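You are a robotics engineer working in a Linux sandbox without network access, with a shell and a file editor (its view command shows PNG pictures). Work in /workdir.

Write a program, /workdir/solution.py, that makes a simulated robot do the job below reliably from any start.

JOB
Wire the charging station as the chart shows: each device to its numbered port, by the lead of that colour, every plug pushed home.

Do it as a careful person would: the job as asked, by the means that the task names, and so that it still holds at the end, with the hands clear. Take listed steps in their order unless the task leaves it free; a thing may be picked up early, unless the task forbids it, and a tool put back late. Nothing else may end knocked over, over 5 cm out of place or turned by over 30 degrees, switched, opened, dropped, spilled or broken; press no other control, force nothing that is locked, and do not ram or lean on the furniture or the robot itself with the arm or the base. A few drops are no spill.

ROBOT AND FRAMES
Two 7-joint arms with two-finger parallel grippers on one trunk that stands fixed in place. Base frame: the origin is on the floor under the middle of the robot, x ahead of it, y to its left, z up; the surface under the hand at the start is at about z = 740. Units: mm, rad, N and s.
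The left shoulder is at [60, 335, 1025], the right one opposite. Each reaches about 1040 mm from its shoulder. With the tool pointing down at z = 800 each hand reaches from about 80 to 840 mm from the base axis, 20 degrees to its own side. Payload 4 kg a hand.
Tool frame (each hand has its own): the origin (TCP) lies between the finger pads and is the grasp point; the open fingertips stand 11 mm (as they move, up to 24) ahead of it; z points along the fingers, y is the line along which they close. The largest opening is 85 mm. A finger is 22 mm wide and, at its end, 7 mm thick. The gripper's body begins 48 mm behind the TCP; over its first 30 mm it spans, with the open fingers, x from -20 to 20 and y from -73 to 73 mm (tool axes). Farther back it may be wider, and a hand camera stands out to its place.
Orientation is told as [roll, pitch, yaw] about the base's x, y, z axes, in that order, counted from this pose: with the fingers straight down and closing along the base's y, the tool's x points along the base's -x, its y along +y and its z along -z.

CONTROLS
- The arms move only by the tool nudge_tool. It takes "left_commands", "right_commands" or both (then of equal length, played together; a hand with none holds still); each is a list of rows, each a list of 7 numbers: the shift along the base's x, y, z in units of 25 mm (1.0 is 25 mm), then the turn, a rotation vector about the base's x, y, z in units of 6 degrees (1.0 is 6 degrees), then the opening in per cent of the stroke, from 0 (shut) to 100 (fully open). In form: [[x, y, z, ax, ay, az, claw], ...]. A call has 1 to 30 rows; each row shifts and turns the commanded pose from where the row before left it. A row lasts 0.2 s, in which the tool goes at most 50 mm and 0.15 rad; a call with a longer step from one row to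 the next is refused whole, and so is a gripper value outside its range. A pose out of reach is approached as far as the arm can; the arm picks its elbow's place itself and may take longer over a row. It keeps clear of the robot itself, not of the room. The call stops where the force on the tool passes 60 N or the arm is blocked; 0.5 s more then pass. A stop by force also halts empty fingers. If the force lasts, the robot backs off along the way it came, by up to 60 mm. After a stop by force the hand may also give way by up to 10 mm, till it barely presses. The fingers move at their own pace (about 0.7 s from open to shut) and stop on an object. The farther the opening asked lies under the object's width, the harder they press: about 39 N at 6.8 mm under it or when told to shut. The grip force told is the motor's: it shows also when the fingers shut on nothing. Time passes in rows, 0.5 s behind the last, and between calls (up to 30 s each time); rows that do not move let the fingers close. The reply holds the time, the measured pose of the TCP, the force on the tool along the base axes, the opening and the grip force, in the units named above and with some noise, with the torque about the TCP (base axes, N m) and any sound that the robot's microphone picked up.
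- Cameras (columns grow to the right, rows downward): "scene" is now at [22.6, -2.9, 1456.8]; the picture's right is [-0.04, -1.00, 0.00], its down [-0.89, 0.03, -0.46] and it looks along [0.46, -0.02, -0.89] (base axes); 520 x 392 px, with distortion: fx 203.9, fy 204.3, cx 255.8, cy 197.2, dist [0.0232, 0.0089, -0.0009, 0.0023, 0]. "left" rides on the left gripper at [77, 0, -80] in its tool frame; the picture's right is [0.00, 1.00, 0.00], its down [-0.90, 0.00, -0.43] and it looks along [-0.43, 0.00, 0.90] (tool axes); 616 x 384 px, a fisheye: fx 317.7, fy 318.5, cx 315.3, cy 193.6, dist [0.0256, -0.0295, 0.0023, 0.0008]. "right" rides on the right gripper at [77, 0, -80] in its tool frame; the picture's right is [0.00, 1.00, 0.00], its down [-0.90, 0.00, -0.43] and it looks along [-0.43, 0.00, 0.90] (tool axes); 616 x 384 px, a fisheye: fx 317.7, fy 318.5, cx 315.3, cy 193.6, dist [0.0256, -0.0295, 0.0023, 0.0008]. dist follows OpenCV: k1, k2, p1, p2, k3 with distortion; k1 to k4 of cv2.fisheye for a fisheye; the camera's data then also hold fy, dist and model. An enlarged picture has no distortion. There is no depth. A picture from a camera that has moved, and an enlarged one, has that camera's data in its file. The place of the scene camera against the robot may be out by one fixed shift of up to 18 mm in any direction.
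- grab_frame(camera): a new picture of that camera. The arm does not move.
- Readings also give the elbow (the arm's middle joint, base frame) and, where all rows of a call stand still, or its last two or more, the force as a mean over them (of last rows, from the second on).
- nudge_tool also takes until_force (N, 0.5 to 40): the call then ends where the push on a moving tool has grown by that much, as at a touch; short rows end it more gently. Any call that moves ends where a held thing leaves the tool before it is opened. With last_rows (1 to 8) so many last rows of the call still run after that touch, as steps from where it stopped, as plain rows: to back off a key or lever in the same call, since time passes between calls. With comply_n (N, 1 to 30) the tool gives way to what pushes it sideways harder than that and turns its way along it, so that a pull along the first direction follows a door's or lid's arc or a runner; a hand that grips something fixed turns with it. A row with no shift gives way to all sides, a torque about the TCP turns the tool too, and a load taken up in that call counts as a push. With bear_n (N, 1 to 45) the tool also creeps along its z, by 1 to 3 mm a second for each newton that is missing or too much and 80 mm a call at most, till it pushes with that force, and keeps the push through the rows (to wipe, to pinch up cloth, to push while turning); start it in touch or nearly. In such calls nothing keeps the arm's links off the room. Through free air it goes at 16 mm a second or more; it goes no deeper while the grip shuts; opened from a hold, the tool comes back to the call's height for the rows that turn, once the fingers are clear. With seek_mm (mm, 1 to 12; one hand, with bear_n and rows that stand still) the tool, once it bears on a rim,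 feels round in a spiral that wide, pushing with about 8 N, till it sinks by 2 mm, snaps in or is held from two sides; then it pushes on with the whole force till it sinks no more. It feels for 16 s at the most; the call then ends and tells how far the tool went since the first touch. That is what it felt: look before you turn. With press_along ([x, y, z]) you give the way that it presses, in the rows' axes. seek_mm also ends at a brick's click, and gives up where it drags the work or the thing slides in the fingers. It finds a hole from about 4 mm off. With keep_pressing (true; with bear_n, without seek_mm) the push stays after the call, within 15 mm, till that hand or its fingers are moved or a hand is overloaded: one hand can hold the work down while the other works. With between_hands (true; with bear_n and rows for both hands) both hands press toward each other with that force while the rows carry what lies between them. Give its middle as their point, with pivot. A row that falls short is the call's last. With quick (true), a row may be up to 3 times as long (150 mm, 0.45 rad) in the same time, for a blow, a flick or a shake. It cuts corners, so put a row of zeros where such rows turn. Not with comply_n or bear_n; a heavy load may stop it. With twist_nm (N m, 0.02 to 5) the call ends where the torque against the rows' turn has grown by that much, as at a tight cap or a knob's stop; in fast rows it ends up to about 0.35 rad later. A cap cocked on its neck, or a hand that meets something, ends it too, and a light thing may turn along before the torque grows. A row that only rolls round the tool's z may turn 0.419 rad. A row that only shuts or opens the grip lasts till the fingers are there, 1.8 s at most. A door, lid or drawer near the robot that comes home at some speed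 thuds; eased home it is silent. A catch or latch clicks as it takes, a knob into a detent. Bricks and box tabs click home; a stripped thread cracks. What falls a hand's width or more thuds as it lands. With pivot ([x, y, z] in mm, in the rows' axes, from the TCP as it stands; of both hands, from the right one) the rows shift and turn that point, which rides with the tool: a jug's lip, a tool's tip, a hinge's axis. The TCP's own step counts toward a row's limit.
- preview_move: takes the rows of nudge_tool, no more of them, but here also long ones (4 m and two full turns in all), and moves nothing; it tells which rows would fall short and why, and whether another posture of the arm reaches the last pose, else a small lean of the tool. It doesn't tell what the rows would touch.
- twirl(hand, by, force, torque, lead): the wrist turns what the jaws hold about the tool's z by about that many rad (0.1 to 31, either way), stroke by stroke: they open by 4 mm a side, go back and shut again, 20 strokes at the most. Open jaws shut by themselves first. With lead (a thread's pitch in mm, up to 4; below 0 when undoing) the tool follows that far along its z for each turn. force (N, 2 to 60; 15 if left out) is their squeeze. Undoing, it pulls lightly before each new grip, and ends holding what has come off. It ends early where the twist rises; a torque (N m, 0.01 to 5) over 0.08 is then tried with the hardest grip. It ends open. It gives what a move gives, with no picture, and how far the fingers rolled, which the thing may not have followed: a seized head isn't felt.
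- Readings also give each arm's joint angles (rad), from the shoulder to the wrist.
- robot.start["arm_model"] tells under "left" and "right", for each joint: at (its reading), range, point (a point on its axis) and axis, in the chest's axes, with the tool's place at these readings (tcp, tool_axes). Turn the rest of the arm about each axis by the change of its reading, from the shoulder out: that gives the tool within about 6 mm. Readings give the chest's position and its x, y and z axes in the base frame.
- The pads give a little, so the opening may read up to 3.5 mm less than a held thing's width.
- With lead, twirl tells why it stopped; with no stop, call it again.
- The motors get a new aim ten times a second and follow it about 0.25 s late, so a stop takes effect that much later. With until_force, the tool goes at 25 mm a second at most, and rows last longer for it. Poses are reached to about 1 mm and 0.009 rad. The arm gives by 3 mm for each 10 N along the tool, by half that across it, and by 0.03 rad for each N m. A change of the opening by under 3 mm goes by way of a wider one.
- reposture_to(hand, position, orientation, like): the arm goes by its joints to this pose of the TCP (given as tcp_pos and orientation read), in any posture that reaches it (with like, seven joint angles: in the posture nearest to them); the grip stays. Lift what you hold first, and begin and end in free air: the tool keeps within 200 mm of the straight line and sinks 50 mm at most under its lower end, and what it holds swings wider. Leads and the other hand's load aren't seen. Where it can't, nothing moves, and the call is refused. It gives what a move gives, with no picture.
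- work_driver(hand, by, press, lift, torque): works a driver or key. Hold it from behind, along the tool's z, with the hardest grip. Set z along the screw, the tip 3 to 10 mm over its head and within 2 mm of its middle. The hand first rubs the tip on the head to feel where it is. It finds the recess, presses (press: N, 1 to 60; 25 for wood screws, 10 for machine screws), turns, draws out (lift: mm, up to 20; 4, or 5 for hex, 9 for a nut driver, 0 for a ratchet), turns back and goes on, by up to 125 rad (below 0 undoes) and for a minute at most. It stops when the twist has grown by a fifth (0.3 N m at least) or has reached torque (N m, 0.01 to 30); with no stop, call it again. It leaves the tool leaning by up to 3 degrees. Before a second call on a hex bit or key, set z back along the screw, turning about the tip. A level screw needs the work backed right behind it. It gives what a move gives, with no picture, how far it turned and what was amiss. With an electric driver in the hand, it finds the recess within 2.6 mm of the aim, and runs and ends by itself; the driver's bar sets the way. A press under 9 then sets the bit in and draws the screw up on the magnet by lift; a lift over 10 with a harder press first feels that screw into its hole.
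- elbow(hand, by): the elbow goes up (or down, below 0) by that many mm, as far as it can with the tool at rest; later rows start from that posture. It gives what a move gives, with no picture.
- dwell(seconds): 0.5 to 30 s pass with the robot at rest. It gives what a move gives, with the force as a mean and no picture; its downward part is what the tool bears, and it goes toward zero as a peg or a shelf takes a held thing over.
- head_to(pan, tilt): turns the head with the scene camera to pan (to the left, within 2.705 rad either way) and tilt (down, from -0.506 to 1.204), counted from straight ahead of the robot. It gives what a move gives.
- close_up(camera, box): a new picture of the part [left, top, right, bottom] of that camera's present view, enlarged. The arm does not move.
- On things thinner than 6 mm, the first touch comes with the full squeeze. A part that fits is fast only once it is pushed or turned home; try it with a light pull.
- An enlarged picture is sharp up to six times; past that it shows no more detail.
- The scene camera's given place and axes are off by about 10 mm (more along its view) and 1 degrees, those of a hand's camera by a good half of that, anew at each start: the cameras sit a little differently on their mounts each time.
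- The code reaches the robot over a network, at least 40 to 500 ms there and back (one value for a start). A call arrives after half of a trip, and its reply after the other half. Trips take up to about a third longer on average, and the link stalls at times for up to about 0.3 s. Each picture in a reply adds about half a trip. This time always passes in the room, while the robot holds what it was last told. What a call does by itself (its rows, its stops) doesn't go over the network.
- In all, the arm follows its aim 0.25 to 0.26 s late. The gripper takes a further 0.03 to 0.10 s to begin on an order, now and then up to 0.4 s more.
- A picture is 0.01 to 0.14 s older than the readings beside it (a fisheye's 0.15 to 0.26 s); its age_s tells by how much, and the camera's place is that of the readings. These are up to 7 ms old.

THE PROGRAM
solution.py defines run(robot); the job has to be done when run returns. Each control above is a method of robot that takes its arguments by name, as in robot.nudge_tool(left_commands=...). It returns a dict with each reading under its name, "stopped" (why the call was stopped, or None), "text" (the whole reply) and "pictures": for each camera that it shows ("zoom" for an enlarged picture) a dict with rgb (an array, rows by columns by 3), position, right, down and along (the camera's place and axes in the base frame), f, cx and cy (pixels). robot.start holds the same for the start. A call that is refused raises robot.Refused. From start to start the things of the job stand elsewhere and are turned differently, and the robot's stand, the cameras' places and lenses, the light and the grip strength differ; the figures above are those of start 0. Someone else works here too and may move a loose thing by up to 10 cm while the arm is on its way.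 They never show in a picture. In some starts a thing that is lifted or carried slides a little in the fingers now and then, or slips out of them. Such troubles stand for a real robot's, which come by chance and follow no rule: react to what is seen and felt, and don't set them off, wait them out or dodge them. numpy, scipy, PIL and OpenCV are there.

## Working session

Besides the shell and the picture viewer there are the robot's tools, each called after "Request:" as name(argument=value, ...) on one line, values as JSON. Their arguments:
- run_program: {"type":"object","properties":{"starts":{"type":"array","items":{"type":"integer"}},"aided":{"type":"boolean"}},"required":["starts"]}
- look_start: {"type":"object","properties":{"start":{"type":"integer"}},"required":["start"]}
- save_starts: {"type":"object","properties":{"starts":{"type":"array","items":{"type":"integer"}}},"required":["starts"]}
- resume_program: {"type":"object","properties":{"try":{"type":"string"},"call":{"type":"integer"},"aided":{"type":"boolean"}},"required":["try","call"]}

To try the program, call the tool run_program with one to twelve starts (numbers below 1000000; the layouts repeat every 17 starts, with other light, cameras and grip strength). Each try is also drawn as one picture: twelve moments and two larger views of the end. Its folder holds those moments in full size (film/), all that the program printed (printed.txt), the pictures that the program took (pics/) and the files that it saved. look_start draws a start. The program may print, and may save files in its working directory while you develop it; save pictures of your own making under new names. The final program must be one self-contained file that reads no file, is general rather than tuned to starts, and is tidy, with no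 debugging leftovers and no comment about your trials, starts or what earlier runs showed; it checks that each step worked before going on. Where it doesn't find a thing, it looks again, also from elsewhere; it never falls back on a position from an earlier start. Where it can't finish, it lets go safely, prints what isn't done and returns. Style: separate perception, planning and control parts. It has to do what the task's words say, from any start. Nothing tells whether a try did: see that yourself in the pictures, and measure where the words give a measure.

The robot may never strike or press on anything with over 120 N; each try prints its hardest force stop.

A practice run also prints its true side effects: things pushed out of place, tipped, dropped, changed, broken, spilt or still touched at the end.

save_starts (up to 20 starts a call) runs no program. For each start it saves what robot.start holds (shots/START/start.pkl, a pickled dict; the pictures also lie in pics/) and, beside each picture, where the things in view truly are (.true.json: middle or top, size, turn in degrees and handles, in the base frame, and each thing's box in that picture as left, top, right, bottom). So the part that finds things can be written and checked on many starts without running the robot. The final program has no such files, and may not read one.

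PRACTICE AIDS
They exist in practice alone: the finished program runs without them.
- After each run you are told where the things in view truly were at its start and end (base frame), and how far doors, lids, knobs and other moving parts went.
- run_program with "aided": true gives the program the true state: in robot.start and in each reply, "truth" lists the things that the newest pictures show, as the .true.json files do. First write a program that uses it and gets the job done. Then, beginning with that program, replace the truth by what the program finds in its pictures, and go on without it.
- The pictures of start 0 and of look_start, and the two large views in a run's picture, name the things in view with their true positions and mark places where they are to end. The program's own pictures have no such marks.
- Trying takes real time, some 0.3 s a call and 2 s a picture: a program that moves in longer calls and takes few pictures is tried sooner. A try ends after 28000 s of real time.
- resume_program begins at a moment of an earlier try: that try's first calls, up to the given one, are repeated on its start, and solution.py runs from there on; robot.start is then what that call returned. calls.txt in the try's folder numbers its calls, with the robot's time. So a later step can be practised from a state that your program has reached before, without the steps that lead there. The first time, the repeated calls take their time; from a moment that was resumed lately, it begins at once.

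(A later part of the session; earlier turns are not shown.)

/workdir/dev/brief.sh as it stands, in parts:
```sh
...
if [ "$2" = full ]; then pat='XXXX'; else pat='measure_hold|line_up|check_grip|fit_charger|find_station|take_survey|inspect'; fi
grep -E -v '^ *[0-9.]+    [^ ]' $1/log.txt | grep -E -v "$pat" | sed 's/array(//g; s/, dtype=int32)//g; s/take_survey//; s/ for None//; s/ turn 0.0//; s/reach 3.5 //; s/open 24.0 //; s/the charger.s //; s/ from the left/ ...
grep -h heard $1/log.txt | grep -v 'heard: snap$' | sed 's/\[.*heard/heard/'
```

Request:
run_program(starts=[35,55,39,46,43,44,47,48,34,50,56,63], aided=true)

```text
start 35: the program ran to its end; ended at 770 s after 408 calls; force stops 0; side effects: none; picture: runs/024_start35/film.png
truly, at the start (base frame, mm): red lead middle [312.0, -16.0, 742.0]; red plug middle [411.0, 45.0, 744.0], turned -73.0 degrees; red plug middle [436.0, -5.0, 744.0], turned -75.0 degrees; blue lead middle [374.0, -288.0, 742.0]; blue plug middle [482.0, -238.0, 744.0], turned -79.0 degrees; blue plug middle [493.0, -293.0, 744.0], turned -79.0 degrees; yellow lead middle [379.0, 158.0, 742.0]; yellow plug middle [488.0, 207.0, 744.0], turned -79.0 degrees; yellow plug middle [499.0, 152.0, 744.0], turned -79.0 degrees; green lead middle [300.0, -34.0, 745.0]; green plug middle [431.0, -49.0, 744.0], turned -100.0 degrees; green plug middle [383.0, -102.0, 744.0], turned -105.0 degrees; power bank middle [590.0, 125.0, 768.0], turned -90.0 degrees; travel speaker middle [583.0, -145.0, 775.0], turned -90.0 degrees; loan phone middle [612.0, 225.0, 768.0], turned -90.0 degrees; pocket router middle [589.0, -245.0, 768.0], turned -90.0 degrees
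truly, at the end (base frame, mm): red lead middle [423.0, 116.0, 753.0]; red plug middle [528.0, 225.0, 768.0], turned -90.0 degrees; red plug middle [528.0, 8.0, 768.0], turned -90.0 degrees; blue lead middle [413.0, 79.0, 755.0]; blue plug middle [528.0, 125.0, 768.0], turned -90.0 degrees; blue plug middle [528.0, 44.0, 768.0], turned -90.0 degrees; yellow lead middle [413.0, -101.0, 754.0]; yellow plug middle [528.0, -63.0, 768.0], turned -90.0 degrees; yellow plug middle [528.0, -145.0, 768.0], turned -90.0 degrees; green lead middle [424.0, -136.0, 753.0]; green plug middle [528.0, -27.0, 768.0], turned -90.0 degrees; green plug middle [528.0, -244.0, 768.0], turned -90.0 degrees; switch module middle [296.0, 551.0, 752.0], turned -93.0 degrees; switch module middle [296.0, 604.0, 752.0], turned -86.0 degrees; scrap tray middle [335.0, -480.0, 755.0], turned -90.0 degrees; earpiece speaker middle [350.0, -610.0, 749.0], turned -90.0 degrees
All eight plugs are home.

start 55: the program ran to its end; ended at 798 s after 448 calls; force stops 0; side effects: none; picture: runs/024_start55/film.png
truly, at the start (base frame, mm): red lead middle [354.0, 105.0, 744.0]; red plug middle [473.0, 70.0, 745.0], turned -120.0 degrees; red plug middle [436.0, 21.0, 744.0], turned -117.0 degrees; blue lead middle [363.0, -182.0, 742.0]; blue plug middle [483.0, -187.0, 744.0], turned -106.0 degrees; blue plug middle [468.0, -240.0, 744.0], turned -106.0 degrees; yellow lead middle [360.0, 102.0, 744.0]; yellow plug middle [454.0, 175.0, 744.0], turned -69.0 degrees; yellow plug middle [481.0, 122.0, 744.0], turned -66.0 degrees; green lead middle [375.0, -27.0, 742.0]; green plug middle [490.0, -61.0, 744.0], turned -120.0 degrees; green plug middle [462.0, -110.0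, 744.0], turned -120.0 degrees; pocket router middle [589.0, -245.0, 768.0], turned -90.0 degrees; travel speaker middle [583.0, -145.0, 775.0], turned -90.0 degrees; power bank middle [590.0, 125.0, 768.0], turned -90.0 degrees; loan phone middle [612.0, 225.0, 768.0], turned -90.0 degrees
truly, at the end (base frame, mm): red lead middle [424.0, 116.0, 753.0]; red plug middle [528.0, 225.0, 768.0], turned -90.0 degrees; red plug middle [528.0, 8.0, 768.0], turned -90.0 degrees; blue lead middle [413.0, 81.0, 754.0]; blue plug middle [528.0, 125.0, 768.0], turned -90.0 degrees; blue plug middle [528.0, 44.0, 768.0], turned -90.0 degrees; yellow lead middle [413.0, -102.0, 755.0]; yellow plug middle [528.0, -64.0, 768.0], turned -90.0 degrees; yellow plug middle [528.0, -144.0, 768.0], turned -90.0 degrees; green lead middle [424.0, -135.0, 754.0]; green plug middle [528.0, -28.0, 768.0], turned -90.0 degrees; green plug middle [528.0, -244.0, 768.0], turned -90.0 degrees; switch module middle [296.0, 551.0, 752.0], turned -93.0 degrees; scrap tray middle [335.0, -480.0, 755.0], turned -90.0 degrees; switch module middle [296.0, 604.0, 752.0], turned -86.0 degrees; earpiece speaker middle [350.0, -610.0, 749.0], turned -90.0 degrees
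All eight plugs are home.

start 39: the program ran to its end; ended at 760 s after 482 calls; force stops 0; side effects: none; picture: runs/024_start39/film.png
truly, at the start (base frame, mm): red lead middle [346.0, -40.0, 742.0]; red plug middle [435.0, 40.0, 744.0], turned -62.0 degrees; red plug middle [462.0, -9.0, 744.0], turned -62.0 degrees; blue lead middle [331.0, -278.0, 743.0]; blue plug middle [451.0, -268.0, 744.0], turned -92.0 degrees; blue plug middle [441.0, -319.0, 744.0], turned -100.0 degrees; yellow lead middle [263.0, 97.0, 742.0]; yellow plug middle [380.0, 69.0, 744.0], turned -117.0 degrees; yellow plug middle [354.0, 19.0, 744.0], turned -117.0 degrees; green lead middle [336.0, -205.0, 743.0]; green plug middle [443.0, -144.0, 744.0], turned -74.0 degrees; green plug middle [453.0, -200.0, 744.0], turned -73.0 degrees; loan phone middle [612.0, 175.0, 768.0], turned -90.0 degrees; power bank middle [590.0, 75.0, 768.0], turned -90.0 degrees; cover frame middle [460.0, 360.0, 747.0], turned -87.0 degrees; socket module middle [575.0, 375.0, 754.0], turned -86.0 degrees
truly, at the end (base frame, mm): red lead middle [423.0, 66.0, 754.0]; red plug middle [528.0, 175.0, 768.0], turned -90.0 degrees; red plug middle [528.0, -42.0, 768.0], turned -90.0 degrees; blue lead middle [413.0, 36.0, 755.0]; blue plug middle [528.0, 74.0, 768.0], turned -90.0 degrees; blue plug middle [528.0, -6.0, 768.0], turned -90.0 degrees; yellow lead middle [413.0, -150.0, 755.0]; yellow plug middle [528.0, -114.0, 768.0], turned -90.0 degrees; yellow plug middle [528.0, -196.0, 768.0], turned -90.0 degrees; green lead middle [424.0, -186.0, 753.0]; green plug middle [528.0, -77.0, 768.0], turned -90.0 degrees; green plug middle [528.0, -295.0, 768.0],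 turned -90.0 degrees; scrap tray middle [335.0, -530.0, 755.0], turned -90.0 degrees; switch module middle [296.0, 554.0, 752.0], turned -86.0 degrees; switch module middle [296.0, 501.0, 752.0], turned -93.0 degrees; switch module middle [296.0, 607.0, 752.0], turned -92.0 degrees
All eight plugs are home.

start 46: the program ran to its end; ended at 866 s after 502 calls; force stops 0; side effects: none; picture: runs/024_start46/film.png
truly, at the start (base frame, mm): red lead middle [358.0, 114.0, 743.0]; red plug middle [476.0, 117.0, 744.0], turned -101.0 degrees; red plug middle [468.0, 63.0, 744.0], turned -102.0 degrees; blue lead middle [302.0, -154.0, 742.0]; blue plug middle [422.0, -165.0, 744.0], turned -109.0 degrees; blue plug middle [404.0, -218.0, 744.0], turned -109.0 degrees; yellow lead middle [342.0, 188.0, 743.0]; yellow plug middle [449.0, 246.0, 744.0], turned -74.0 degrees; yellow plug middle [460.0, 193.0, 744.0], turned -78.0 degrees; green lead middle [385.0, -3.0, 742.0]; green plug middle [502.0, 22.0, 744.0], turned -91.0 degrees; green plug middle [501.0, -34.0, 744.0], turned -91.0 degrees; power bank middle [590.0, 125.0, 768.0], turned -90.0 degrees; loan phone middle [612.0, 225.0, 768.0], turned -90.0 degrees; travel speaker middle [583.0, -145.0, 775.0], turned -90.0 degrees; pocket router middle [589.0, -245.0, 768.0], turned -90.0 degrees
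truly, at the end (base frame, mm): red lead middle [423.0, 116.0, 754.0]; red plug middle [528.0, 225.0, 768.0], turned -90.0 degrees; red plug middle [528.0, 8.0, 768.0], turned -90.0 degrees; blue lead middle [413.0, 80.0, 755.0]; blue plug middle [528.0, 125.0, 768.0], turned -90.0 degrees; blue plug middle [528.0, 44.0, 768.0], turned -90.0 degrees; yellow lead middle [413.0, -105.0, 755.0]; yellow plug middle [528.0, -63.0, 768.0], turned -90.0 degrees; yellow plug middle [528.0, -144.0, 768.0], turned -90.0 degrees; green lead middle [424.0, -136.0, 754.0]; green plug middle [528.0, -28.0, 768.0], turned -90.0 degrees; green plug middle [528.0, -245.0, 768.0], turned -90.0 degrees; switch module middle [296.0, 551.0, 752.0], turned -93.0 degrees; switch module middle [296.0, 604.0, 752.0], turned -86.0 degrees; scrap tray middle [335.0, -480.0, 755.0], turned -90.0 degrees; wide rocker middle [382.0, 518.0, 744.0], turned -93.0 degrees
All eight plugs are home.

start 43: the program ran to its end; ended at 770 s after 459 calls; force stops 0; side effects: none; picture: runs/024_start43/film.png
truly, at the start (base frame, mm): red lead middle [352.0, 45.0, 743.0]; red plug middle [448.0, 118.0, 744.0], turned -65.0 degrees; red plug middle [470.0, 65.0, 744.0], turned -66.0 degrees; blue lead middle [316.0, -141.0, 742.0]; blue plug middle [434.0, -162.0, 744.0], turned -114.0 degrees; blue plug middle [412.0, -214.0, 744.0], turned -114.0 degrees; yellow lead middle [387.0, 234.0, 742.0]; yellow plug middle [502.0, 266.0, 744.0], turned -88.0 degrees; yellow plug middle [504.0, 210.0, 744.0], turned -88.0 degrees; green lead middle [333.0, 33.0, 744.0]; green plug middle [451.0, 12.0, 745.0], turned -113.0 degrees; green plug middle [428.0, -39.0, 744.0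], turned -113.0 degrees; travel speaker middle [583.0, -145.0, 775.0], turned -90.0 degrees; pocket router middle [589.0, -245.0, 768.0], turned -90.0 degrees; power bank middle [590.0, 125.0, 768.0], turned -90.0 degrees; loan phone middle [612.0, 225.0, 768.0], turned -90.0 degrees
truly, at the end (base frame, mm): red lead middle [424.0, 117.0, 754.0]; red plug middle [528.0, 225.0, 768.0], turned -90.0 degrees; red plug middle [528.0, 8.0, 768.0], turned -91.0 degrees; blue lead middle [413.0, 82.0, 755.0]; blue plug middle [528.0, 125.0, 768.0], turned -90.0 degrees; blue plug middle [528.0, 44.0, 768.0], turned -90.0 degrees; yellow lead middle [413.0, -100.0, 755.0]; yellow plug middle [528.0, -64.0, 768.0], turned -90.0 degrees; yellow plug middle [528.0, -145.0, 768.0], turned -90.0 degrees; green lead middle [424.0, -135.0, 754.0]; green plug middle [528.0, -28.0, 768.0], turned -90.0 degrees; green plug middle [528.0, -245.0, 768.0], turned -90.0 degrees; switch module middle [296.0, 551.0, 752.0], turned -93.0 degrees; switch module middle [296.0, 604.0, 752.0], turned -86.0 degrees; scrap tray middle [335.0, -480.0, 755.0], turned -90.0 degrees; earpiece speaker middle [350.0, -610.0, 749.0], turned -90.0 degrees
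All eight plugs are home.

start 44: the program ran to its end; ended at 920 s after 525 calls; force stops 0; side effects: none; picture: runs/024_start44/film.png
truly, at the start (base frame, mm): red lead middle [363.0, 62.0, 743.0]; red plug middle [471.0, 12.0, 744.0], turned -127.0 degrees; red plug middle [439.0, -31.0, 744.0], turned -128.0 degrees; blue lead middle [281.0, -210.0, 742.0]; blue plug middle [395.0, -247.0, 744.0], turned -122.0 degrees; blue plug middle [366.0, -295.0, 744.0], turned -122.0 degrees; yellow lead middle [366.0, 111.0, 743.0]; yellow plug middle [482.0, 116.0, 744.0], turned -97.0 degrees; yellow plug middle [481.0, 79.0, 744.0], turned -99.0 degrees; green lead middle [376.0, -99.0, 742.0]; green plug middle [491.0, -65.0, 744.0], turned -87.0 degrees; green plug middle [493.0, -121.0, 744.0], turned -87.0 degrees; pocket router middle [589.0, -345.0, 768.0], turned -90.0 degrees; travel speaker middle [583.0, -245.0, 775.0], turned -90.0 degrees; power bank middle [590.0, 25.0, 768.0], turned -90.0 degrees; loan phone middle [612.0, 125.0, 768.0], turned -90.0 degrees
truly, at the end (base frame, mm): red lead middle [423.0, 20.0, 755.0]; red plug middle [528.0, -92.0, 768.0], turned 90.0 degrees; red plug middle [528.0, 125.0, 768.0], turned 90.0 degrees; blue lead middle [413.0, -18.0, 755.0]; blue plug middle [528.0, 25.0, 768.0], turned -90.0 degrees; blue plug middle [528.0, -56.0, 768.0], turned -90.0 degrees; yellow lead middle [413.0, -201.0, 755.0]; yellow plug middle [528.0, -164.0, 768.0], turned -90.0 degrees; yellow plug middle [528.0, -245.0, 768.0], turned -90.0 degrees; green lead middle [424.0, -236.0, 753.0]; green plug middle [528.0, -128.0, 768.0], turned -90.0 degrees; green plug middle [528.0, -345.0,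 768.0], turned -90.0 degrees; switch module middle [296.0, 557.0, 752.0], turned -92.0 degrees; switch module middle [296.0, 504.0, 752.0], turned -86.0 degrees; scrap tray middle [335.0, -580.0, 755.0], turned -90.0 degrees; switch module middle [296.0, 610.0, 752.0], turned -85.0 degrees
All eight plugs are home.

start 47: the program ran to its end; ended at 904 s after 604 calls; force stops 0; side effects: none; picture: runs/024_start47/film.png
truly, at the start (base frame, mm): red lead middle [333.0, -125.0, 743.0]; red plug middle [418.0, -39.0, 744.0], turned -57.0 degrees; red plug middle [445.0, -86.0, 744.0], turned -60.0 degrees; blue lead middle [316.0, -313.0, 742.0]; blue plug middle [436.0, -318.0, 744.0], turned -106.0 degrees; blue plug middle [420.0, -372.0, 744.0], turned -106.0 degrees; yellow lead middle [302.0, -20.0, 742.0]; yellow plug middle [382.0, 70.0, 744.0], turned -55.0 degrees; yellow plug middle [414.0, 24.0, 744.0], turned -55.0 degrees; green lead middle [315.0, -180.0, 743.0]; green plug middle [436.0, -198.0, 744.0], turned -109.0 degrees; green plug middle [411.0, -247.0, 744.0], turned -112.0 degrees; power bank middle [540.0, 25.0, 768.0], turned -90.0 degrees; pocket router middle [539.0, -345.0, 768.0], turned -90.0 degrees; loan phone middle [562.0, 125.0, 768.0], turned -90.0 degrees; earpiece cap middle [550.0, -620.0, 752.0], turned -90.0 degrees
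truly, at the end (base frame, mm): red lead middle [373.0, 16.0, 754.0]; red plug middle [478.0, 126.0, 768.0], turned -90.0 degrees; red plug middle [478.0, -92.0, 768.0], turned -90.0 degrees; blue lead middle [363.0, -19.0, 755.0]; blue plug middle [478.0, 25.0, 768.0], turned -90.0 degrees; blue plug middle [478.0, -56.0, 768.0], turned -90.0 degrees; yellow lead middle [363.0, -201.0, 755.0]; yellow plug middle [478.0, -164.0, 768.0], turned -90.0 degrees; yellow plug middle [478.0, -245.0, 768.0], turned -90.0 degrees; green lead middle [374.0, -235.0, 754.0]; green plug middle [478.0, -128.0, 768.0], turned -90.0 degrees; green plug middle [478.0, -346.0, 768.0], turned -90.0 degrees; scrap tray middle [285.0, -580.0, 755.0], turned -90.0 degrees; switch module middle [246.0, 557.0, 752.0], turned -92.0 degrees; switch module middle [246.0, 504.0, 752.0], turned -86.0 degrees; wide rocker middle [332.0, 482.0, 744.0], turned -94.0 degrees
All eight plugs are home.

start 48: the program ran to its end; ended at 883 s after 455 calls; force stops 0; side effects: none; picture: runs/024_start48/film.png
truly, at the start (base frame, mm): red lead middle [413.0, -76.0, 742.0]; red plug middle [514.0, -11.0, 744.0], turned -71.0 degrees; red plug middle [532.0, -64.0, 744.0], turned -71.0 degrees; blue lead middle [438.0, -239.0, 743.0]; blue plug middle [553.0, -272.0, 744.0], turned -119.0 degrees; blue plug middle [525.0, -322.0, 744.0], turned -119.0 degrees; yellow lead middle [380.0, 77.0, 742.0]; yellow plug middle [500.0, 83.0, 744.0], turned -101.0 degrees; yellow plug middle [489.0, 28.0, 744.0], turned -101.0 degrees; green lead middle [414.0, -260.0, 744.0]; green plug middle [503.0, -178.0, 745.0], turned -62.0 degrees; green plug middle [528.0, -228.0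, 745.0], turned -60.0 degrees; travel speaker middle [633.0, -245.0, 775.0], turned -90.0 degrees; pocket router middle [639.0, -345.0, 768.0], turned -90.0 degrees; power bank middle [640.0, 25.0, 768.0], turned -90.0 degrees; loan phone middle [662.0, 125.0, 768.0], turned -90.0 degrees
truly, at the end (base frame, mm): red lead middle [473.0, 17.0, 754.0]; red plug middle [578.0, 124.0, 768.0], turned -90.0 degrees; red plug middle [578.0, -91.0, 768.0], turned -90.0 degrees; blue lead middle [463.0, -19.0, 754.0]; blue plug middle [578.0, 24.0, 768.0], turned -90.0 degrees; blue plug middle [578.0, -55.0, 768.0], turned -90.0 degrees; yellow lead middle [463.0, -200.0, 755.0]; yellow plug middle [578.0, -164.0, 768.0], turned -90.0 degrees; yellow plug middle [578.0, -244.0, 768.0], turned -90.0 degrees; green lead middle [474.0, -234.0, 754.0]; green plug middle [578.0, -128.0, 768.0], turned -90.0 degrees; green plug middle [578.0, -344.0, 768.0], turned -90.0 degrees; switch module middle [346.0, 557.0, 752.0], turned -92.0 degrees; switch module middle [346.0, 504.0, 752.0], turned -86.0 degrees; switch module middle [346.0, 610.0, 752.0], turned -85.0 degrees; scrap tray middle [385.0, -580.0, 755.0], turned -90.0 degrees
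All eight plugs are home.

start 34: the program ran to its end; ended at 920 s after 489 calls; force stops 0; side effects: none; picture: runs/024_start34/film.png
truly, at the start (base frame, mm): red lead middle [265.0, -112.0, 745.0]; red plug middle [348.0, -22.0, 744.0], turned -57.0 degrees; red plug middle [380.0, -76.0, 745.0], turned -58.0 degrees; blue lead middle [308.0, -244.0, 742.0]; blue plug middle [427.0, -261.0, 744.0], turned -112.0 degrees; blue plug middle [406.0, -313.0, 744.0], turned -112.0 degrees; yellow lead middle [325.0, 72.0, 742.0]; yellow plug middle [445.0, 73.0, 744.0], turned -103.0 degrees; yellow plug middle [433.0, 18.0, 744.0], turned -103.0 degrees; green lead middle [298.0, -110.0, 742.0]; green plug middle [417.0, -126.0, 744.0], turned -112.0 degrees; green plug middle [395.0, -179.0, 744.0], turned -109.0 degrees; travel speaker middle [533.0, -195.0, 775.0], turned -90.0 degrees; pocket router middle [539.0, -295.0, 768.0], turned -90.0 degrees; power bank middle [540.0, 75.0, 768.0], turned -90.0 degrees; loan phone middle [562.0, 175.0, 768.0], turned -90.0 degrees
truly, at the end (base frame, mm): red lead middle [373.0, 67.0, 754.0]; red plug middle [478.0, 175.0, 768.0], turned -90.0 degrees; red plug middle [478.0, -42.0, 768.0], turned -90.0 degrees; blue lead middle [363.0, 29.0, 755.0]; blue plug middle [478.0, 74.0, 768.0], turned -90.0 degrees; blue plug middle [478.0, -5.0, 768.0], turned -90.0 degrees; yellow lead middle [363.0, -156.0, 755.0]; yellow plug middle [478.0, -114.0, 768.0], turned -90.0 degrees; yellow plug middle [478.0, -194.0, 768.0], turned -90.0 degrees; green lead middle [374.0, -185.0, 754.0]; green plug middle [478.0, -78.0, 768.0], turned -90.0 degrees; green plug middle [478.0, -294.0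, 768.0], turned -90.0 degrees; scrap tray middle [285.0, -530.0, 755.0], turned -90.0 degrees; wide rocker middle [332.0, 532.0, 744.0], turned -94.0 degrees; switch module middle [246.0, 554.0, 752.0], turned -86.0 degrees; switch module middle [246.0, 501.0, 752.0], turned -93.0 degrees
All eight plugs are home.

start 50: the program ran to its end; ended at 801 s after 411 calls; force stops 0; side effects: none; picture: runs/024_start50/film.png
truly, at the start (base frame, mm): red lead middle [425.0, -32.0, 742.0]; red plug middle [500.0, 62.0, 744.0], turned -52.0 degrees; red plug middle [534.0, 18.0, 744.0], turned -52.0 degrees; blue lead middle [338.0, -169.0, 743.0]; blue plug middle [434.0, -93.0, 744.0], turned -65.0 degrees; blue plug middle [454.0, -147.0, 744.0], turned -64.0 degrees; yellow lead middle [415.0, 204.0, 742.0]; yellow plug middle [520.0, 262.0, 744.0], turned -75.0 degrees; yellow plug middle [535.0, 208.0, 744.0], turned -75.0 degrees; green lead middle [415.0, -161.0, 742.0]; green plug middle [510.0, -87.0, 744.0], turned -66.0 degrees; green plug middle [533.0, -139.0, 744.0], turned -66.0 degrees; pocket router middle [639.0, -245.0, 768.0], turned -90.0 degrees; travel speaker middle [633.0, -145.0, 775.0], turned -90.0 degrees; loan phone middle [662.0, 225.0, 768.0], turned -90.0 degrees; cover frame middle [510.0, 410.0, 747.0], turned -87.0 degrees
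truly, at the end (base frame, mm): red lead middle [473.0, 116.0, 753.0]; red plug middle [578.0, 224.0, 768.0], turned -90.0 degrees; red plug middle [578.0, 8.0, 768.0], turned -90.0 degrees; blue lead middle [463.0, 80.0, 754.0]; blue plug middle [578.0, 124.0, 768.0], turned -90.0 degrees; blue plug middle [578.0, 44.0, 768.0], turned -90.0 degrees; yellow lead middle [463.0, -100.0, 755.0]; yellow plug middle [578.0, -64.0, 768.0], turned -90.0 degrees; yellow plug middle [578.0, -145.0, 768.0], turned -90.0 degrees; green lead middle [474.0, -136.0, 754.0]; green plug middle [578.0, -28.0, 768.0], turned -90.0 degrees; green plug middle [578.0, -245.0, 768.0], turned -90.0 degrees; switch module middle [346.0, 551.0, 752.0], turned -93.0 degrees; switch module middle [346.0, 604.0, 752.0], turned -86.0 degrees; scrap tray middle [385.0, -480.0, 755.0], turned -90.0 degrees; earpiece speaker middle [400.0, -610.0, 749.0], turned -90.0 degrees
All eight plugs are home.

start 56: the program ran to its end; ended at 991 s after 552 calls; force stops 0; side effects: none; picture: runs/024_start56/film.png
truly, at the start (base frame, mm): red lead middle [346.0, -40.0, 742.0]; red plug middle [435.0, 40.0, 744.0], turned -62.0 degrees; red plug middle [462.0, -9.0, 744.0], turned -62.0 degrees; blue lead middle [331.0, -278.0, 743.0]; blue plug middle [451.0, -268.0, 744.0], turned -92.0 degrees; blue plug middle [441.0, -319.0, 744.0], turned -100.0 degrees; yellow lead middle [263.0, 97.0, 742.0]; yellow plug middle [380.0, 69.0, 744.0], turned -117.0 degrees; yellow plug middle [354.0, 19.0, 744.0], turned -117.0 degrees; green lead middle [336.0, -205.0, 743.0]; green plug middle [443.0, -144.0, 744.0], turned -74.0 degrees; green plug middle [453.0, -200.0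, 744.0], turned -73.0 degrees; loan phone middle [612.0, 175.0, 768.0], turned -90.0 degrees; power bank middle [590.0, 75.0, 768.0], turned -90.0 degrees; travel speaker middle [583.0, -195.0, 775.0], turned -90.0 degrees; pocket router middle [589.0, -295.0, 768.0], turned -90.0 degrees
truly, at the end (base frame, mm): red lead middle [423.0, 67.0, 754.0]; red plug middle [528.0, 175.0, 768.0], turned -90.0 degrees; red plug middle [528.0, -42.0, 768.0], turned -90.0 degrees; blue lead middle [413.0, 32.0, 755.0]; blue plug middle [528.0, 75.0, 768.0], turned -90.0 degrees; blue plug middle [528.0, -6.0, 768.0], turned -89.0 degrees; yellow lead middle [413.0, -155.0, 754.0]; yellow plug middle [528.0, -114.0, 768.0], turned -90.0 degrees; yellow plug middle [528.0, -195.0, 768.0], turned -90.0 degrees; green lead middle [424.0, -186.0, 753.0]; green plug middle [528.0, -78.0, 768.0], turned -90.0 degrees; green plug middle [528.0, -295.0, 768.0], turned -90.0 degrees; switch module middle [296.0, 554.0, 752.0], turned -86.0 degrees; scrap tray middle [335.0, -530.0, 755.0], turned -90.0 degrees; switch module middle [296.0, 501.0, 752.0], turned -93.0 degrees; switch module middle [296.0, 607.0, 752.0], turned -92.0 degrees
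All eight plugs are home.

start 63: the program ran to its end; ended at 806 s after 479 calls; force stops 0; side effects: none; picture: runs/024_start63/film.png
truly, at the start (base frame, mm): red lead middle [358.0, 114.0, 743.0]; red plug middle [476.0, 117.0, 744.0], turned -101.0 degrees; red plug middle [468.0, 62.0, 744.0], turned -102.0 degrees; blue lead middle [302.0, -154.0, 742.0]; blue plug middle [422.0, -165.0, 744.0], turned -109.0 degrees; blue plug middle [404.0, -218.0, 744.0], turned -109.0 degrees; yellow lead middle [342.0, 188.0, 743.0]; yellow plug middle [449.0, 246.0, 744.0], turned -74.0 degrees; yellow plug middle [460.0, 193.0, 744.0], turned -78.0 degrees; green lead middle [385.0, -3.0, 742.0]; green plug middle [502.0, 22.0, 744.0], turned -91.0 degrees; green plug middle [501.0, -34.0, 744.0], turned -91.0 degrees; pocket router middle [589.0, -245.0, 768.0], turned -90.0 degrees; travel speaker middle [583.0, -145.0, 775.0], turned -90.0 degrees; power bank middle [590.0, 125.0, 768.0], turned -90.0 degrees; loan phone middle [612.0, 225.0, 768.0], turned -90.0 degrees
truly, at the end (base frame, mm): red lead middle [424.0, 116.0, 753.0]; red plug middle [528.0, 225.0, 768.0], turned -90.0 degrees; red plug middle [528.0, 8.0, 768.0], turned -90.0 degrees; blue lead middle [413.0, 80.0, 754.0]; blue plug middle [528.0, 124.0, 768.0], turned -90.0 degrees; blue plug middle [528.0, 44.0, 768.0], turned -90.0 degrees; yellow lead middle [413.0, -104.0, 755.0]; yellow plug middle [528.0, -64.0, 768.0], turned -90.0 degrees; yellow plug middle [528.0, -145.0, 768.0], turned -90.0 degrees; green lead middle [424.0, -136.0, 753.0]; green plug middle [528.0, -28.0, 768.0], turned -90.0 degrees; green plug middle [528.0, -245.0, 768.0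], turned -90.0 degrees; switch module middle [296.0, 551.0, 752.0], turned -93.0 degrees; switch module middle [296.0, 604.0, 752.0], turned -86.0 degrees; scrap tray middle [335.0, -480.0, 755.0], turned -90.0 degrees; wide rocker middle [382.0, 518.0, 744.0], turned -93.0 degrees
All eight plugs are home.
```

```bash
cd /workdir; cat dev/brief.sh; for s in 35 55 39 46 43 44 47 48 34 50 56 63; do echo "== $s"; grep -E 'choose|PRINT Try|fit_charger' runs/024_start$s/log.txt | sed -E 's/ reach 3.5//; s/ open [0-9.]+//; s/ turn 0.0//; s/ choose//; s/the charger.s //; s/ from the left//' | awk '/fit_charger/{printf "[fit %s miss %.2f] ", $3, $NF+0; next} {printf "%s;", $0} END{print ""}' | sed -E 's/ +/ /g' | cut -c1-1300; done
```

```text
#!/bin/bash
# brief.sh rundir [full]: the steps of a run
if [ "$2" = full ]; then pat='XXXX'; else pat='measure_hold|line_up|check_grip|fit_charger|find_station|take_survey|inspect'; fi
grep -E -v '^ *[0-9.]+    [^ ]' $1/log.txt | grep -E -v "$pat" | sed 's/array(//g; s/, dtype=int32)//g; s/take_survey//; s/ for None//; s/ turn 0.0//; s/reach 3.5 //; s/open 24.0 //; s/the charger.s //; s/ from the left//; s/choose //' | cut -c1-170
grep -h heard $1/log.txt | grep -v 'heard: snap$' | sed 's/\[.*heard/heard/'
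== 35
[fit 5 miss 0.16] [fit 5 miss 0.23] 75.7 right green [-111 -38] -> port 3; 135.0 right green [-122 -131] -> device 4; 185.0 left red [-107 4] -> port 2; 232.9 left red [-80 102] -> device 1; 281.7 left yellow [-247 148] reach 227.0 -> ([-279, -60], -0.3) LIFT; 340.6 right yellow [-82 -88] -> port 4; 389.4 right yellow [ -98 -172] -> device 3; 435.8 right blue [-253 -286] reach 227.0 -> ([-287, 92], 0.15) LIFT; 495.7 left blue [-85 75] -> port 1; 543.4 left blue [-101 183] -> device 2 CROWDED;
== 55
[fit 5 miss 0.22] [fit 5 miss 0.19] 68.4 right green [-52 -49] -> port 3; 114.7 right green [ -79 -100] -> device 4; 161.0 right yellow [-260 100] reach 195.0 -> ([-296, -108], 0.3) LIFT turn 3.1; 216.7 left red [-134 52] -> port 2; 262.1 left red [-38 75] -> device 1; 311.1 right yellow [-303 -105] reach 223.0 -> ([-296, -179], 0.6) LIFT turn 3.1; 361.7 right yellow [-154 -35] -> port 4; 407.6 right yellow [ -72 -148] -> device 3; 451.4 right blue [-261 -152] reach 223.0 -> ([-296, 75], -0.15) LIFT turn 3.1; 504.2 left blue [-299 73] reach 223.0 -> ([-287, 91], 0.15) LIFT; 556.1 left blue [-89 76] -> port 1; 599.3 left blue [-84 164] -> device 2;
== 39
[fit 5 miss 0.19] [fit 5 miss 0.29] 62.0 right red [-80 49] -> port 2; 104.8 left red [-97 112] -> device 1; 119.3 PRINT Trying again: the fingers did not close on the red lead alone.; 127.7 left red [-97 116] -> device 1; 181.8 left blue [-281 -229] reach 187.0 -> ([-255, -4], 0.6) LIFT turn 3.1; 244.2 right green [-100 -84] -> port 3; 287.3 right green [ -77 -159] -> device 4; 329.0 right blue [-56 64] -> port 1; 372.4 left blue [-64 109] -> device 2; 416.5 left yellow [-354 177] reach 207.0 -> ([-296, -75], 0.15) LIFT; 475.9 right yellow [-296 -73] reach 223.0 -> ([-279, -52], -0.3) LIFT; 526.0 right yellow [-90 -71] ->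 port 4; 568.7 right yellow [ -97 -160] -> device 3;
== 46
[fit 5 miss 0.32] [fit 5 miss 0.45] 60.6 left green [-239 11] reach 223.0 -> ([-287, -11], -0.3) LIFT turn 3.1; 111.5 right green [-91 -25] -> port 3; 151.8 right green [ -91 -123] -> device 4; 194.0 left yellow [-270 206] reach 187.0 -> ([-296, -44], -0.0) LIFT; 246.6 left red [-62 136] -> device 1; 288.5 left red [-73 75] -> port 2; 331.8 right yellow [-301 -33] reach 227.0 -> ([-230, -259], 0.75) LIFT; 384.7 right yellow [-228 -261] reach 223.0 -> ([-198, 67], -0.9) LIFT turn 3.1; 437.5 right yellow [-202 68] reach 223.0 -> ([-271, -196], 0.75) LIFT; 493.3 right yellow [-151 -36] -> port 4; 536.7 right yellow [ -51 -105] -> device 3; 577.3 right blue [-320 -113] reach 223.0 -> ([-279, 59], 0.3) LIFT; 632.7 left blue [-79 69] -> port 1; 675.3 left blue [-104 177] -> device 2;
== 43
[fit 5 miss 0.32] [fit 5 miss 0.09] 62.5 left green [-287 64] reach 231.0 -> ([-287, -28], -0.15) LIFT; 115.9 right green [-99 -29] -> port 3; 158.8 left blue [-277 -77] reach 255.0 -> ([-279, 308], -0.9) LIFT turn 3.1; 212.7 right green [ -90 -135] -> device 4; 255.0 left red [-77 78] -> port 2; 298.1 left red [-89 127] -> device 1; 340.5 right blue [-280 309] reach 223.0 -> ([-287, 91], 0.15) LIFT turn 3.1; 398.6 left blue [-94 75] -> port 1; 440.6 left blue [-87 170] -> device 2; 483.1 left yellow [-240 236] reach 227.0 -> ([-263, 3], -0.6) LIFT; 534.5 right yellow [-83 -79] -> port 4; 576.7 right yellow [-126 -155] -> device 3;
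== 44
[fit 5 miss 0.19] [fit 5 miss 0.18] 75.0 right green [-248 9] reach 223.0 -> ([-238, -260], 0.75) LIFT; 124.9 right green [-126 -98] -> port 3; 169.0 right green [ -39 -168] -> device 4; 210.8 left red [-226 174] reach 159.0 -> ([-295, 107], -0.0) LIFT turn 3.1; 269.8 right red [-278 47] reach 227.0 -> ([-287, 172], -0.15) LIFT; 321.4 left red [-289 173] reach 227.0 -> ([-296, 59], -0.0) LIFT turn 3.1; 376.4 right red [-92 21] -> port 2; 417.0 left red [-75 95] -> device 1; 462.7 left blue [-334 -56] reach 227.0 -> ([-295, 115], -0.3) LIFT; 517.2 right blue [-127 12] -> port 1; 558.4 left blue [-57 124] -> device 2; 588.5 left blue [-80 103] -> device 2; 631.5 right yellow [-268 233] reach 227.0 -> ([-279, -60], -0.3) LIFT; 687.2 right yellow [-78 -73] -> port 4; 729.5 right yellow [ -95 -166] -> device 3;
== 47
[fit 5 miss 0.20] [fit 5 miss 0.15] 73.0 left green [-254 -59] reach 195.0 -> ([-271, -260], 0.75) LIFT turn 3.1; 125.4 PRINT Trying again: the left arm did not arrive: out of reach.; 134.8 right red [-178 -120] reach 235.0 -> ([-296, 27], 0.0) LIFT; 187.9 right green [-138 -125] -> port 3; 231.6 right green [ -66 -173] -> device 4; 271.6 right red [-96 41] -> port 2 CROWDED; 291.9 PRINT Trying again: the right arm did not arrive: stopped in row 11 (right hand): the force on the tool changed by as much as was asked; the commanded pose now lies on the row's line, as far along as the tool got.; 301.6 right red [-139 -15] -> port 2; 339.4 left red [-292 92] reach 195.0 -> ([-247, 172], -0.6) LIFT; 397.6 right red [-79 84] -> port 2; 440.6 left red [-43 130] -> device 1; 484.5 left yellow [-263 44] reach 223.0 -> ([-296, -76], 0.15) LIFT turn 3.1; 537.1 right yellow [-111 -7] -> port 4; 577.9 right yellow [ -64 -118] -> device 3; 617.1 left blue [-257 -178] reach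 223.0 -> ([-287, 92], 0.15) LIFT; 670.6 right blue [-89 70] -> port 1; 711.1 left blue [-86 165] -> device 2;
== 48
[fit 5 miss 0.10] [fit 5 miss 0.29] 76.7 right red [-60 45] -> port 2; 125.7 left red [-77 100] -> device 1; 177.4 right green [-225 -204] reach 251.0 -> ([-287, -76], 0.15) LIFT turn 3.1; 232.8 right green [-102 -66] -> port 3; 280.9 right blue [-226 -80] reach 223.0 -> ([-222, 260], -0.75) LIFT; 341.0 right green [ -69 -121] -> device 4; 390.2 left blue [-222 260] reach 223.0 -> ([-295, 108], -0.3) LIFT turn 3.1; 446.1 right blue [-132 -6] -> port 1; 495.4 left blue [-62 122] -> device 2; 542.4 right yellow [-297 201] reach 227.0 -> ([-279, -60], -0.3) LIFT turn 3.1; 599.6 right yellow [-83 -87] -> port 4; 646.2 right yellow [-102 -173] -> device 3;
== 34
[fit 5 miss 0.29] [fit 5 miss 0.08] 74.9 left red [-300 -95] reach 223.0 -> ([-296, 164], 0.3) LIFT; 134.3 right green [-75 -64] -> port 3; 183.1 right green [ -89 -124] -> device 4; 231.1 left red [-129 269] -> device 1; 278.1 left red [-52 166] -> port 2; 330.6 left yellow [-249 152] reach 223.0 -> ([-238, 36], -0.75) LIFT; 387.3 right yellow [-65 -64] -> port 4; 429.7 right yellow [-257 16] reach 227.0 -> ([-222, 44], -0.75) LIFT turn 3.1; 488.1 right yellow [-116 -123] -> device 3; 536.0 right yellow [-41 -61] -> port 4; 583.2 left blue [-262 -143] reach 227.0 -> ([-287, 92], 0.15) LIFT turn 3.1; 645.8 right blue [-82 81] -> port 1; 693.6 left blue [-95 182] -> device 2;
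== 50
[fit 5 miss 0.24] [fit 5 miss 0.16] 79.8 left red [-58 25] -> port 2; 131.3 left red [-78 89] -> device 1; 185.9 left blue [-331 -193] reach 223.0 -> ([-279, 60], 0.3) LIFT; 251.5 left blue [-80 75] -> port 1; 301.2 left blue [-93 163] -> device 2; 352.2 right green [ -59 -129] -> device 4; 403.9 right green [-81 -79] -> port 3; 456.4 right yellow [-258 187] reach 227.0 -> ([-279, -60], -0.3) LIFT turn 3.1; 517.1 right yellow [-84 -83] -> port 4; 566.9 right yellow [-103 -176] -> device 3;
== 56
[fit 5 miss 0.27] [fit 5 miss 0.13] 68.4 right red [-80 49] -> port 2; 115.3 left red [-96 112] -> device 1; 163.1 left blue [-282 -229] reach 251.0 -> ([-255, -4], 0.6) LIFT; 226.6 right green [-100 -85] -> port 3; 272.7 right green [ -71 -163] -> device 4; 319.3 right blue [-62 55] -> port 1; 362.2 right blue [-298 91] reach 223.0 -> ([-222, -44], 0.75) LIFT; 420.9 right blue [-223 -47] reach 223.0 -> ([-296, 44], -0.0) LIFT turn 3.1; 474.5 left blue [-297 46] reach 223.0 -> ([-222, 260], -0.75) LIFT turn 3.1; 531.7 right yellow [-345 206] reach 207.0 -> ([-279, -60], -0.3) LIFT turn 3.1; 597.4 right yellow [-75 -67] -> port 4; 640.0 right yellow [ -87 -151] -> device 3; 681.9 left blue [-227 266] reach 223.0 -> ([-296, 148], -0.45) LIFT; 733.6 right blue [-157 25] -> port 1; 781.9 left blue [-60 130] -> device 2;
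== 63
[fit 5 miss 0.30] [fit 5 miss 0.29] 58.0 right green [-239 4] reach 223.0 -> ([-287, -12], -0.3) LIFT turn 3.1; 109.5 right green [-94 -47] -> port 3; 150.6 right green [-102 -132] -> device 4; 192.4 left yellow [-270 206] reach 187.0 -> ([-296, -44], 0.0) LIFT; 244.8 left red [-64 138] -> device 1; 287.3 left red [-72 75] -> port 2; 330.3 left yellow [-298 -33] reach 227.0 -> ([-198, 68], -0.9) LIFT turn 3.1; 381.4 right yellow [-206 64] reach 227.0 -> ([-230, -260], 0.75) LIFT turn 3.1; 435.8 right yellow [-118 -93] -> port 4; 478.4 right yellow [ -46 -172] -> device 3; 517.9 right blue [-320 -114] reach 223.0 -> ([-279, 60], 0.3) LIFT; 572.7 left blue [-81 73] -> port 1; 612.4 left blue [-99 171] -> device 2;
```

```bash
cd /workdir; f(){ echo "== $1"; awk -v a=$2 -v b=$3 '$1>=a && $1<=b' runs/024_start$1/log.txt | grep -v preview | sed 's/array(//g; s/ \+/ /g' | cut -c1-170; }; f 34 400 430 | tail -22; f 56 330 363 | tail -22; f 44 565 589 | tail -14; f 39 110 120
```

```text
== 34
 400.2 #212 r [426.3, -123.3, 764.0] [0.0, -0.005, -0.689] F [0.6, -0.3, 1.3] w 24.5 3 stopped in row 11 (right hand): FORCE
 401.2 #213 r [423.1, -123.6, 765.4] [0.0, -0.005, -0.689] F [0.4, -0.6, 0.4] w 24.5 
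 403.1 #214 r [423.3, -123.6, 765.5] [0.0, -0.005, -0.689] F [-0.3, 0.6, -0.3] w 12.4 
 408.9 #215 r [443.8, -111.8, 788.2] [0.002, -0.002, -0.002] F [0.1, 0.1, 0.1] w 12.4 5.0 
 410.7 #216 r [454.7, -111.4, 788.3] [0.002, -0.002, -0.002] F [0.3, -0.7, -0.2] w 12.4 
 410.7 measure_hold [ 7.54 1.12 21.4 0.15]
 410.7 line_up False
 417.8 #219 r [404.4, -144.2, 773.5] [0.0, 0.0, -0.405] F [-0.3, 0.7, 0.4] w 12.4 5.0 
 420.1 #220 r [404.9, -145.7, 764.9] [0.0, 0.0, -0.405] F [0.7, -0.1, 1.1] w 12.4 3 stopped in row 8 (right hand): FORCE
 421.7 #221 r [404.9, -145.7, 764.9] [0.0, 0.0, -0.405] F [0.5, -0.2, 0.1] w 24.5 
 423.5 #222 r [404.7, -145.3, 787.6] [0.002, 0.0, -0.405] F [0.8, 0.0, 0.1] w 24.5 3 
 425.1 #223 r [404.7, -145.4, 787.5] [0.0, 0.0, -0.405] F [-0.7, -0.2, 0.4] w 46.5 
 426.5 #224 r [405.7, -145.5, 861.1] [0.002, -0.002, -0.405] F [-0.6, -0.4, 0.6] w 46.5 
 429.7 #225 r [319.6, -540.2, 989.2] [0.002, 0.002, -0.6] F [-0.4, 0.7, 0.8] w 46.5 
 429.7 take_survey #227 R..RG..G y[-83 -92]-34 y[-121 -135]-43 b[ -84 -252]-21 b[ -63 -200]-21
 429.7 choose right yellow [-257 16] reach 227.0 open 14.0 -> ([-222, 44], -0.75) LIFT turn 3.1
== 56
 330.0 #190 r [477.5, -3.5, 774.6] [-0.007, -0.007, 0.461] F [-0.2, -0.2, -0.3] w 23.3 3 
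 332.5 #191 r [477.6, -3.5, 764.1] [-0.005, -0.007, 0.461] F [0.6, 0.2, 0.4] w 23.3 3 stopped in row 9 (right hand): FORCE
 333.4 #192 r [476.4, -4.6, 765.1] [0.005, -0.004, 0.452] F [0.4, 0.7, -0.1] w 23.3 
 334.9 #193 r [476.4, -4.6, 765.1] [0.005, -0.004, 0.452] F [-0.1, 0.5, -0.9] w 12.1 
 340.2 #194 r [494.2, -6.4, 786.7] [0.002, 0.002, -0.002] F [-0.3, -0.6, 0.0] w 12.1 5.0 
 341.9 #195 r [506.0, -7.5, 787.8] [0.002, 0.0, -0.002] F [-0.1, -0.2, 1.0] w 12.1 
 341.9 measure_hold [ 5.44 0.39 20.9 0.17]
 341.9 line_up False
 350.5 #198 r [405.8, -52.6, 771.1] [0.004, 0.003, 0.161] F [-0.2, 0.1, -0.1] w 12.1 5.0 
 352.7 #199 r [407.2, -53.3, 765.2] [0.003, 0.002, 0.162] F [0.9, 0.9, 0.5] w 12.1 3 stopped in row 7 (right hand): FORCE
 354.2 #200 r [407.2, -53.3, 765.1] [0.003, 0.002, 0.162] F [-0.6, -0.2, 1.6] w 24.3 
 355.9 #201 r [407.6, -52.7, 787.0] [0.004, 0.002, 0.161] F [-0.2, -0.4, 0.3] w 24.3 3 
 357.4 #202 r [407.5, -52.6, 786.8] [0.004, 0.002, 0.161] F [0.1, -0.3, 0.5] w 46.4 
 358.8 #203 r [405.8, -53.5, 859.8] [0.004, 0.0, 0.161] F [-0.7, -0.2, 0.6] w 46.4 
 362.2 #204 r [319.8, -539.4, 989.0] [0.004, -0.005, -0.599] F [0.1, -0.5, -0.5] w 46.4 
 362.2 take_survey #206 R..RG..G y[-159 129]-26 y[-167 105]-16 b[-123 5]2 b[-87 103]11
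 362.2 choose right blue [-298 91] reach 223.0 open 14.0 -> ([-222, -44], 0.75) LIFT turn 0.0
 565.3 #307 l [480.4, 14.3, 803.7] [0.0, -0.001, -0.02] F [0.4, -0.6, 0.6] w 23.9 
 567.0 #308 l [480.3, 15.1, 774.5] [0.0, 0.0, -0.02] F [-0.1, -0.1, -0.6] w 23.9 3 
 569.1 #309 l [480.4, 14.3, 768.0] [0.002, 0.0, -0.02] F [-0.1, 0.5, 0.6] w 23.9 3 stopped in row 8 (left hand): FORCE
 569.9 #310 l [481.2, 16.4, 769.6] [0.0, 0.0, -0.02] F [0.5, 0.2, 0.0] w 23.9 
 571.3 #311 l [481.3, 16.4, 769.8] [-0.009, -0.002, -0.019] F [0.2, 0.0, 0.1] w 12.5 
 577.7 #313 l [453.0, -15.1, 772.7] [-0.005, -0.002, 0.328] F [0.1, 1.3, 0.0] w 12.5 5.0 
 579.2 #314 l [454.2, -15.0, 769.8] [-0.007, -0.002, 0.328] F [0.3, -0.7, 0.4] w 12.5 3 stopped in row 4 (left hand): FORCE
 580.5 #315 l [454.2, -15.0, 770.0] [-0.007, 0.0, 0.333] F [-0.2, 0.0, 0.4] w 25.1 
 582.1 #316 l [454.5, -15.0, 792.5] [-0.007, -0.002, 0.333] F [0.0, 1.3, -0.4] w 25.1 3 
 583.5 #317 l [454.6, -15.0, 792.5] [-0.007, -0.002, 0.333] F [-1.1, -0.6, 0.6] w 46.1 
 584.7 #318 l [454.0, -14.3, 860.2] [0.0, 0.002, 0.333] F [0.9, -0.6, 0.4] w 46.1 
 588.5 #319 l [320.8, 540.8, 990.5] [0.002, 0.005, 0.607] F [-0.2, 1.0, -0.3] w 46.1 
 588.5 take_survey #321 R.BRG..G y[-83 143]-13 y[-54 224]9 b[-77 104]19
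 588.5 choose left blue [-80 103] reach 3.5 open 24.0 -> device 2 from the left turn 0.0
== 39
 110.3 #87 l [477.9, 88.2, 857.0] [0.005, 0.0, 0.665] F [0.4, 0.1, -0.4] w 24.3 
 110.3 check_grip [-0.45 0.26 0. ] -0.03 open 24.0
 112.2 #89 l [439.8, 56.7, 802.2] [0.005, 0.0, 0.637] F [-0.5, -0.1, 0.2] w 24.3 
 114.0 #90 l [439.7, 58.9, 773.7] [0.005, 0.0, 0.637] F [0.2, 0.2, 0.4] w 24.3 3 
 115.4 #91 l [439.9, 58.1, 770.2] [0.005, 0.0, 0.637] F [0.4, -0.5, 0.1] w 24.3 3 stopped in row 4 (left hand): FORCE
 116.2 #92 l [441.6, 55.2, 770.2] [-0.002, 0.005, 0.629] F [0.0, -0.3, 0.4] w 24.3 
 117.8 #93 l [441.9, 54.0, 771.7] [-0.005, 0.004, 0.627] F [0.2, -0.4, 3.5] w 0.0 
 119.3 #94 l [441.7, 55.0, 770.9] [-0.005, 0.004, 0.627] F [0.1, -1.1, 0.6] w 23.8 
 119.3 PRINT Trying again: the fingers did not close on the red lead alone.
```

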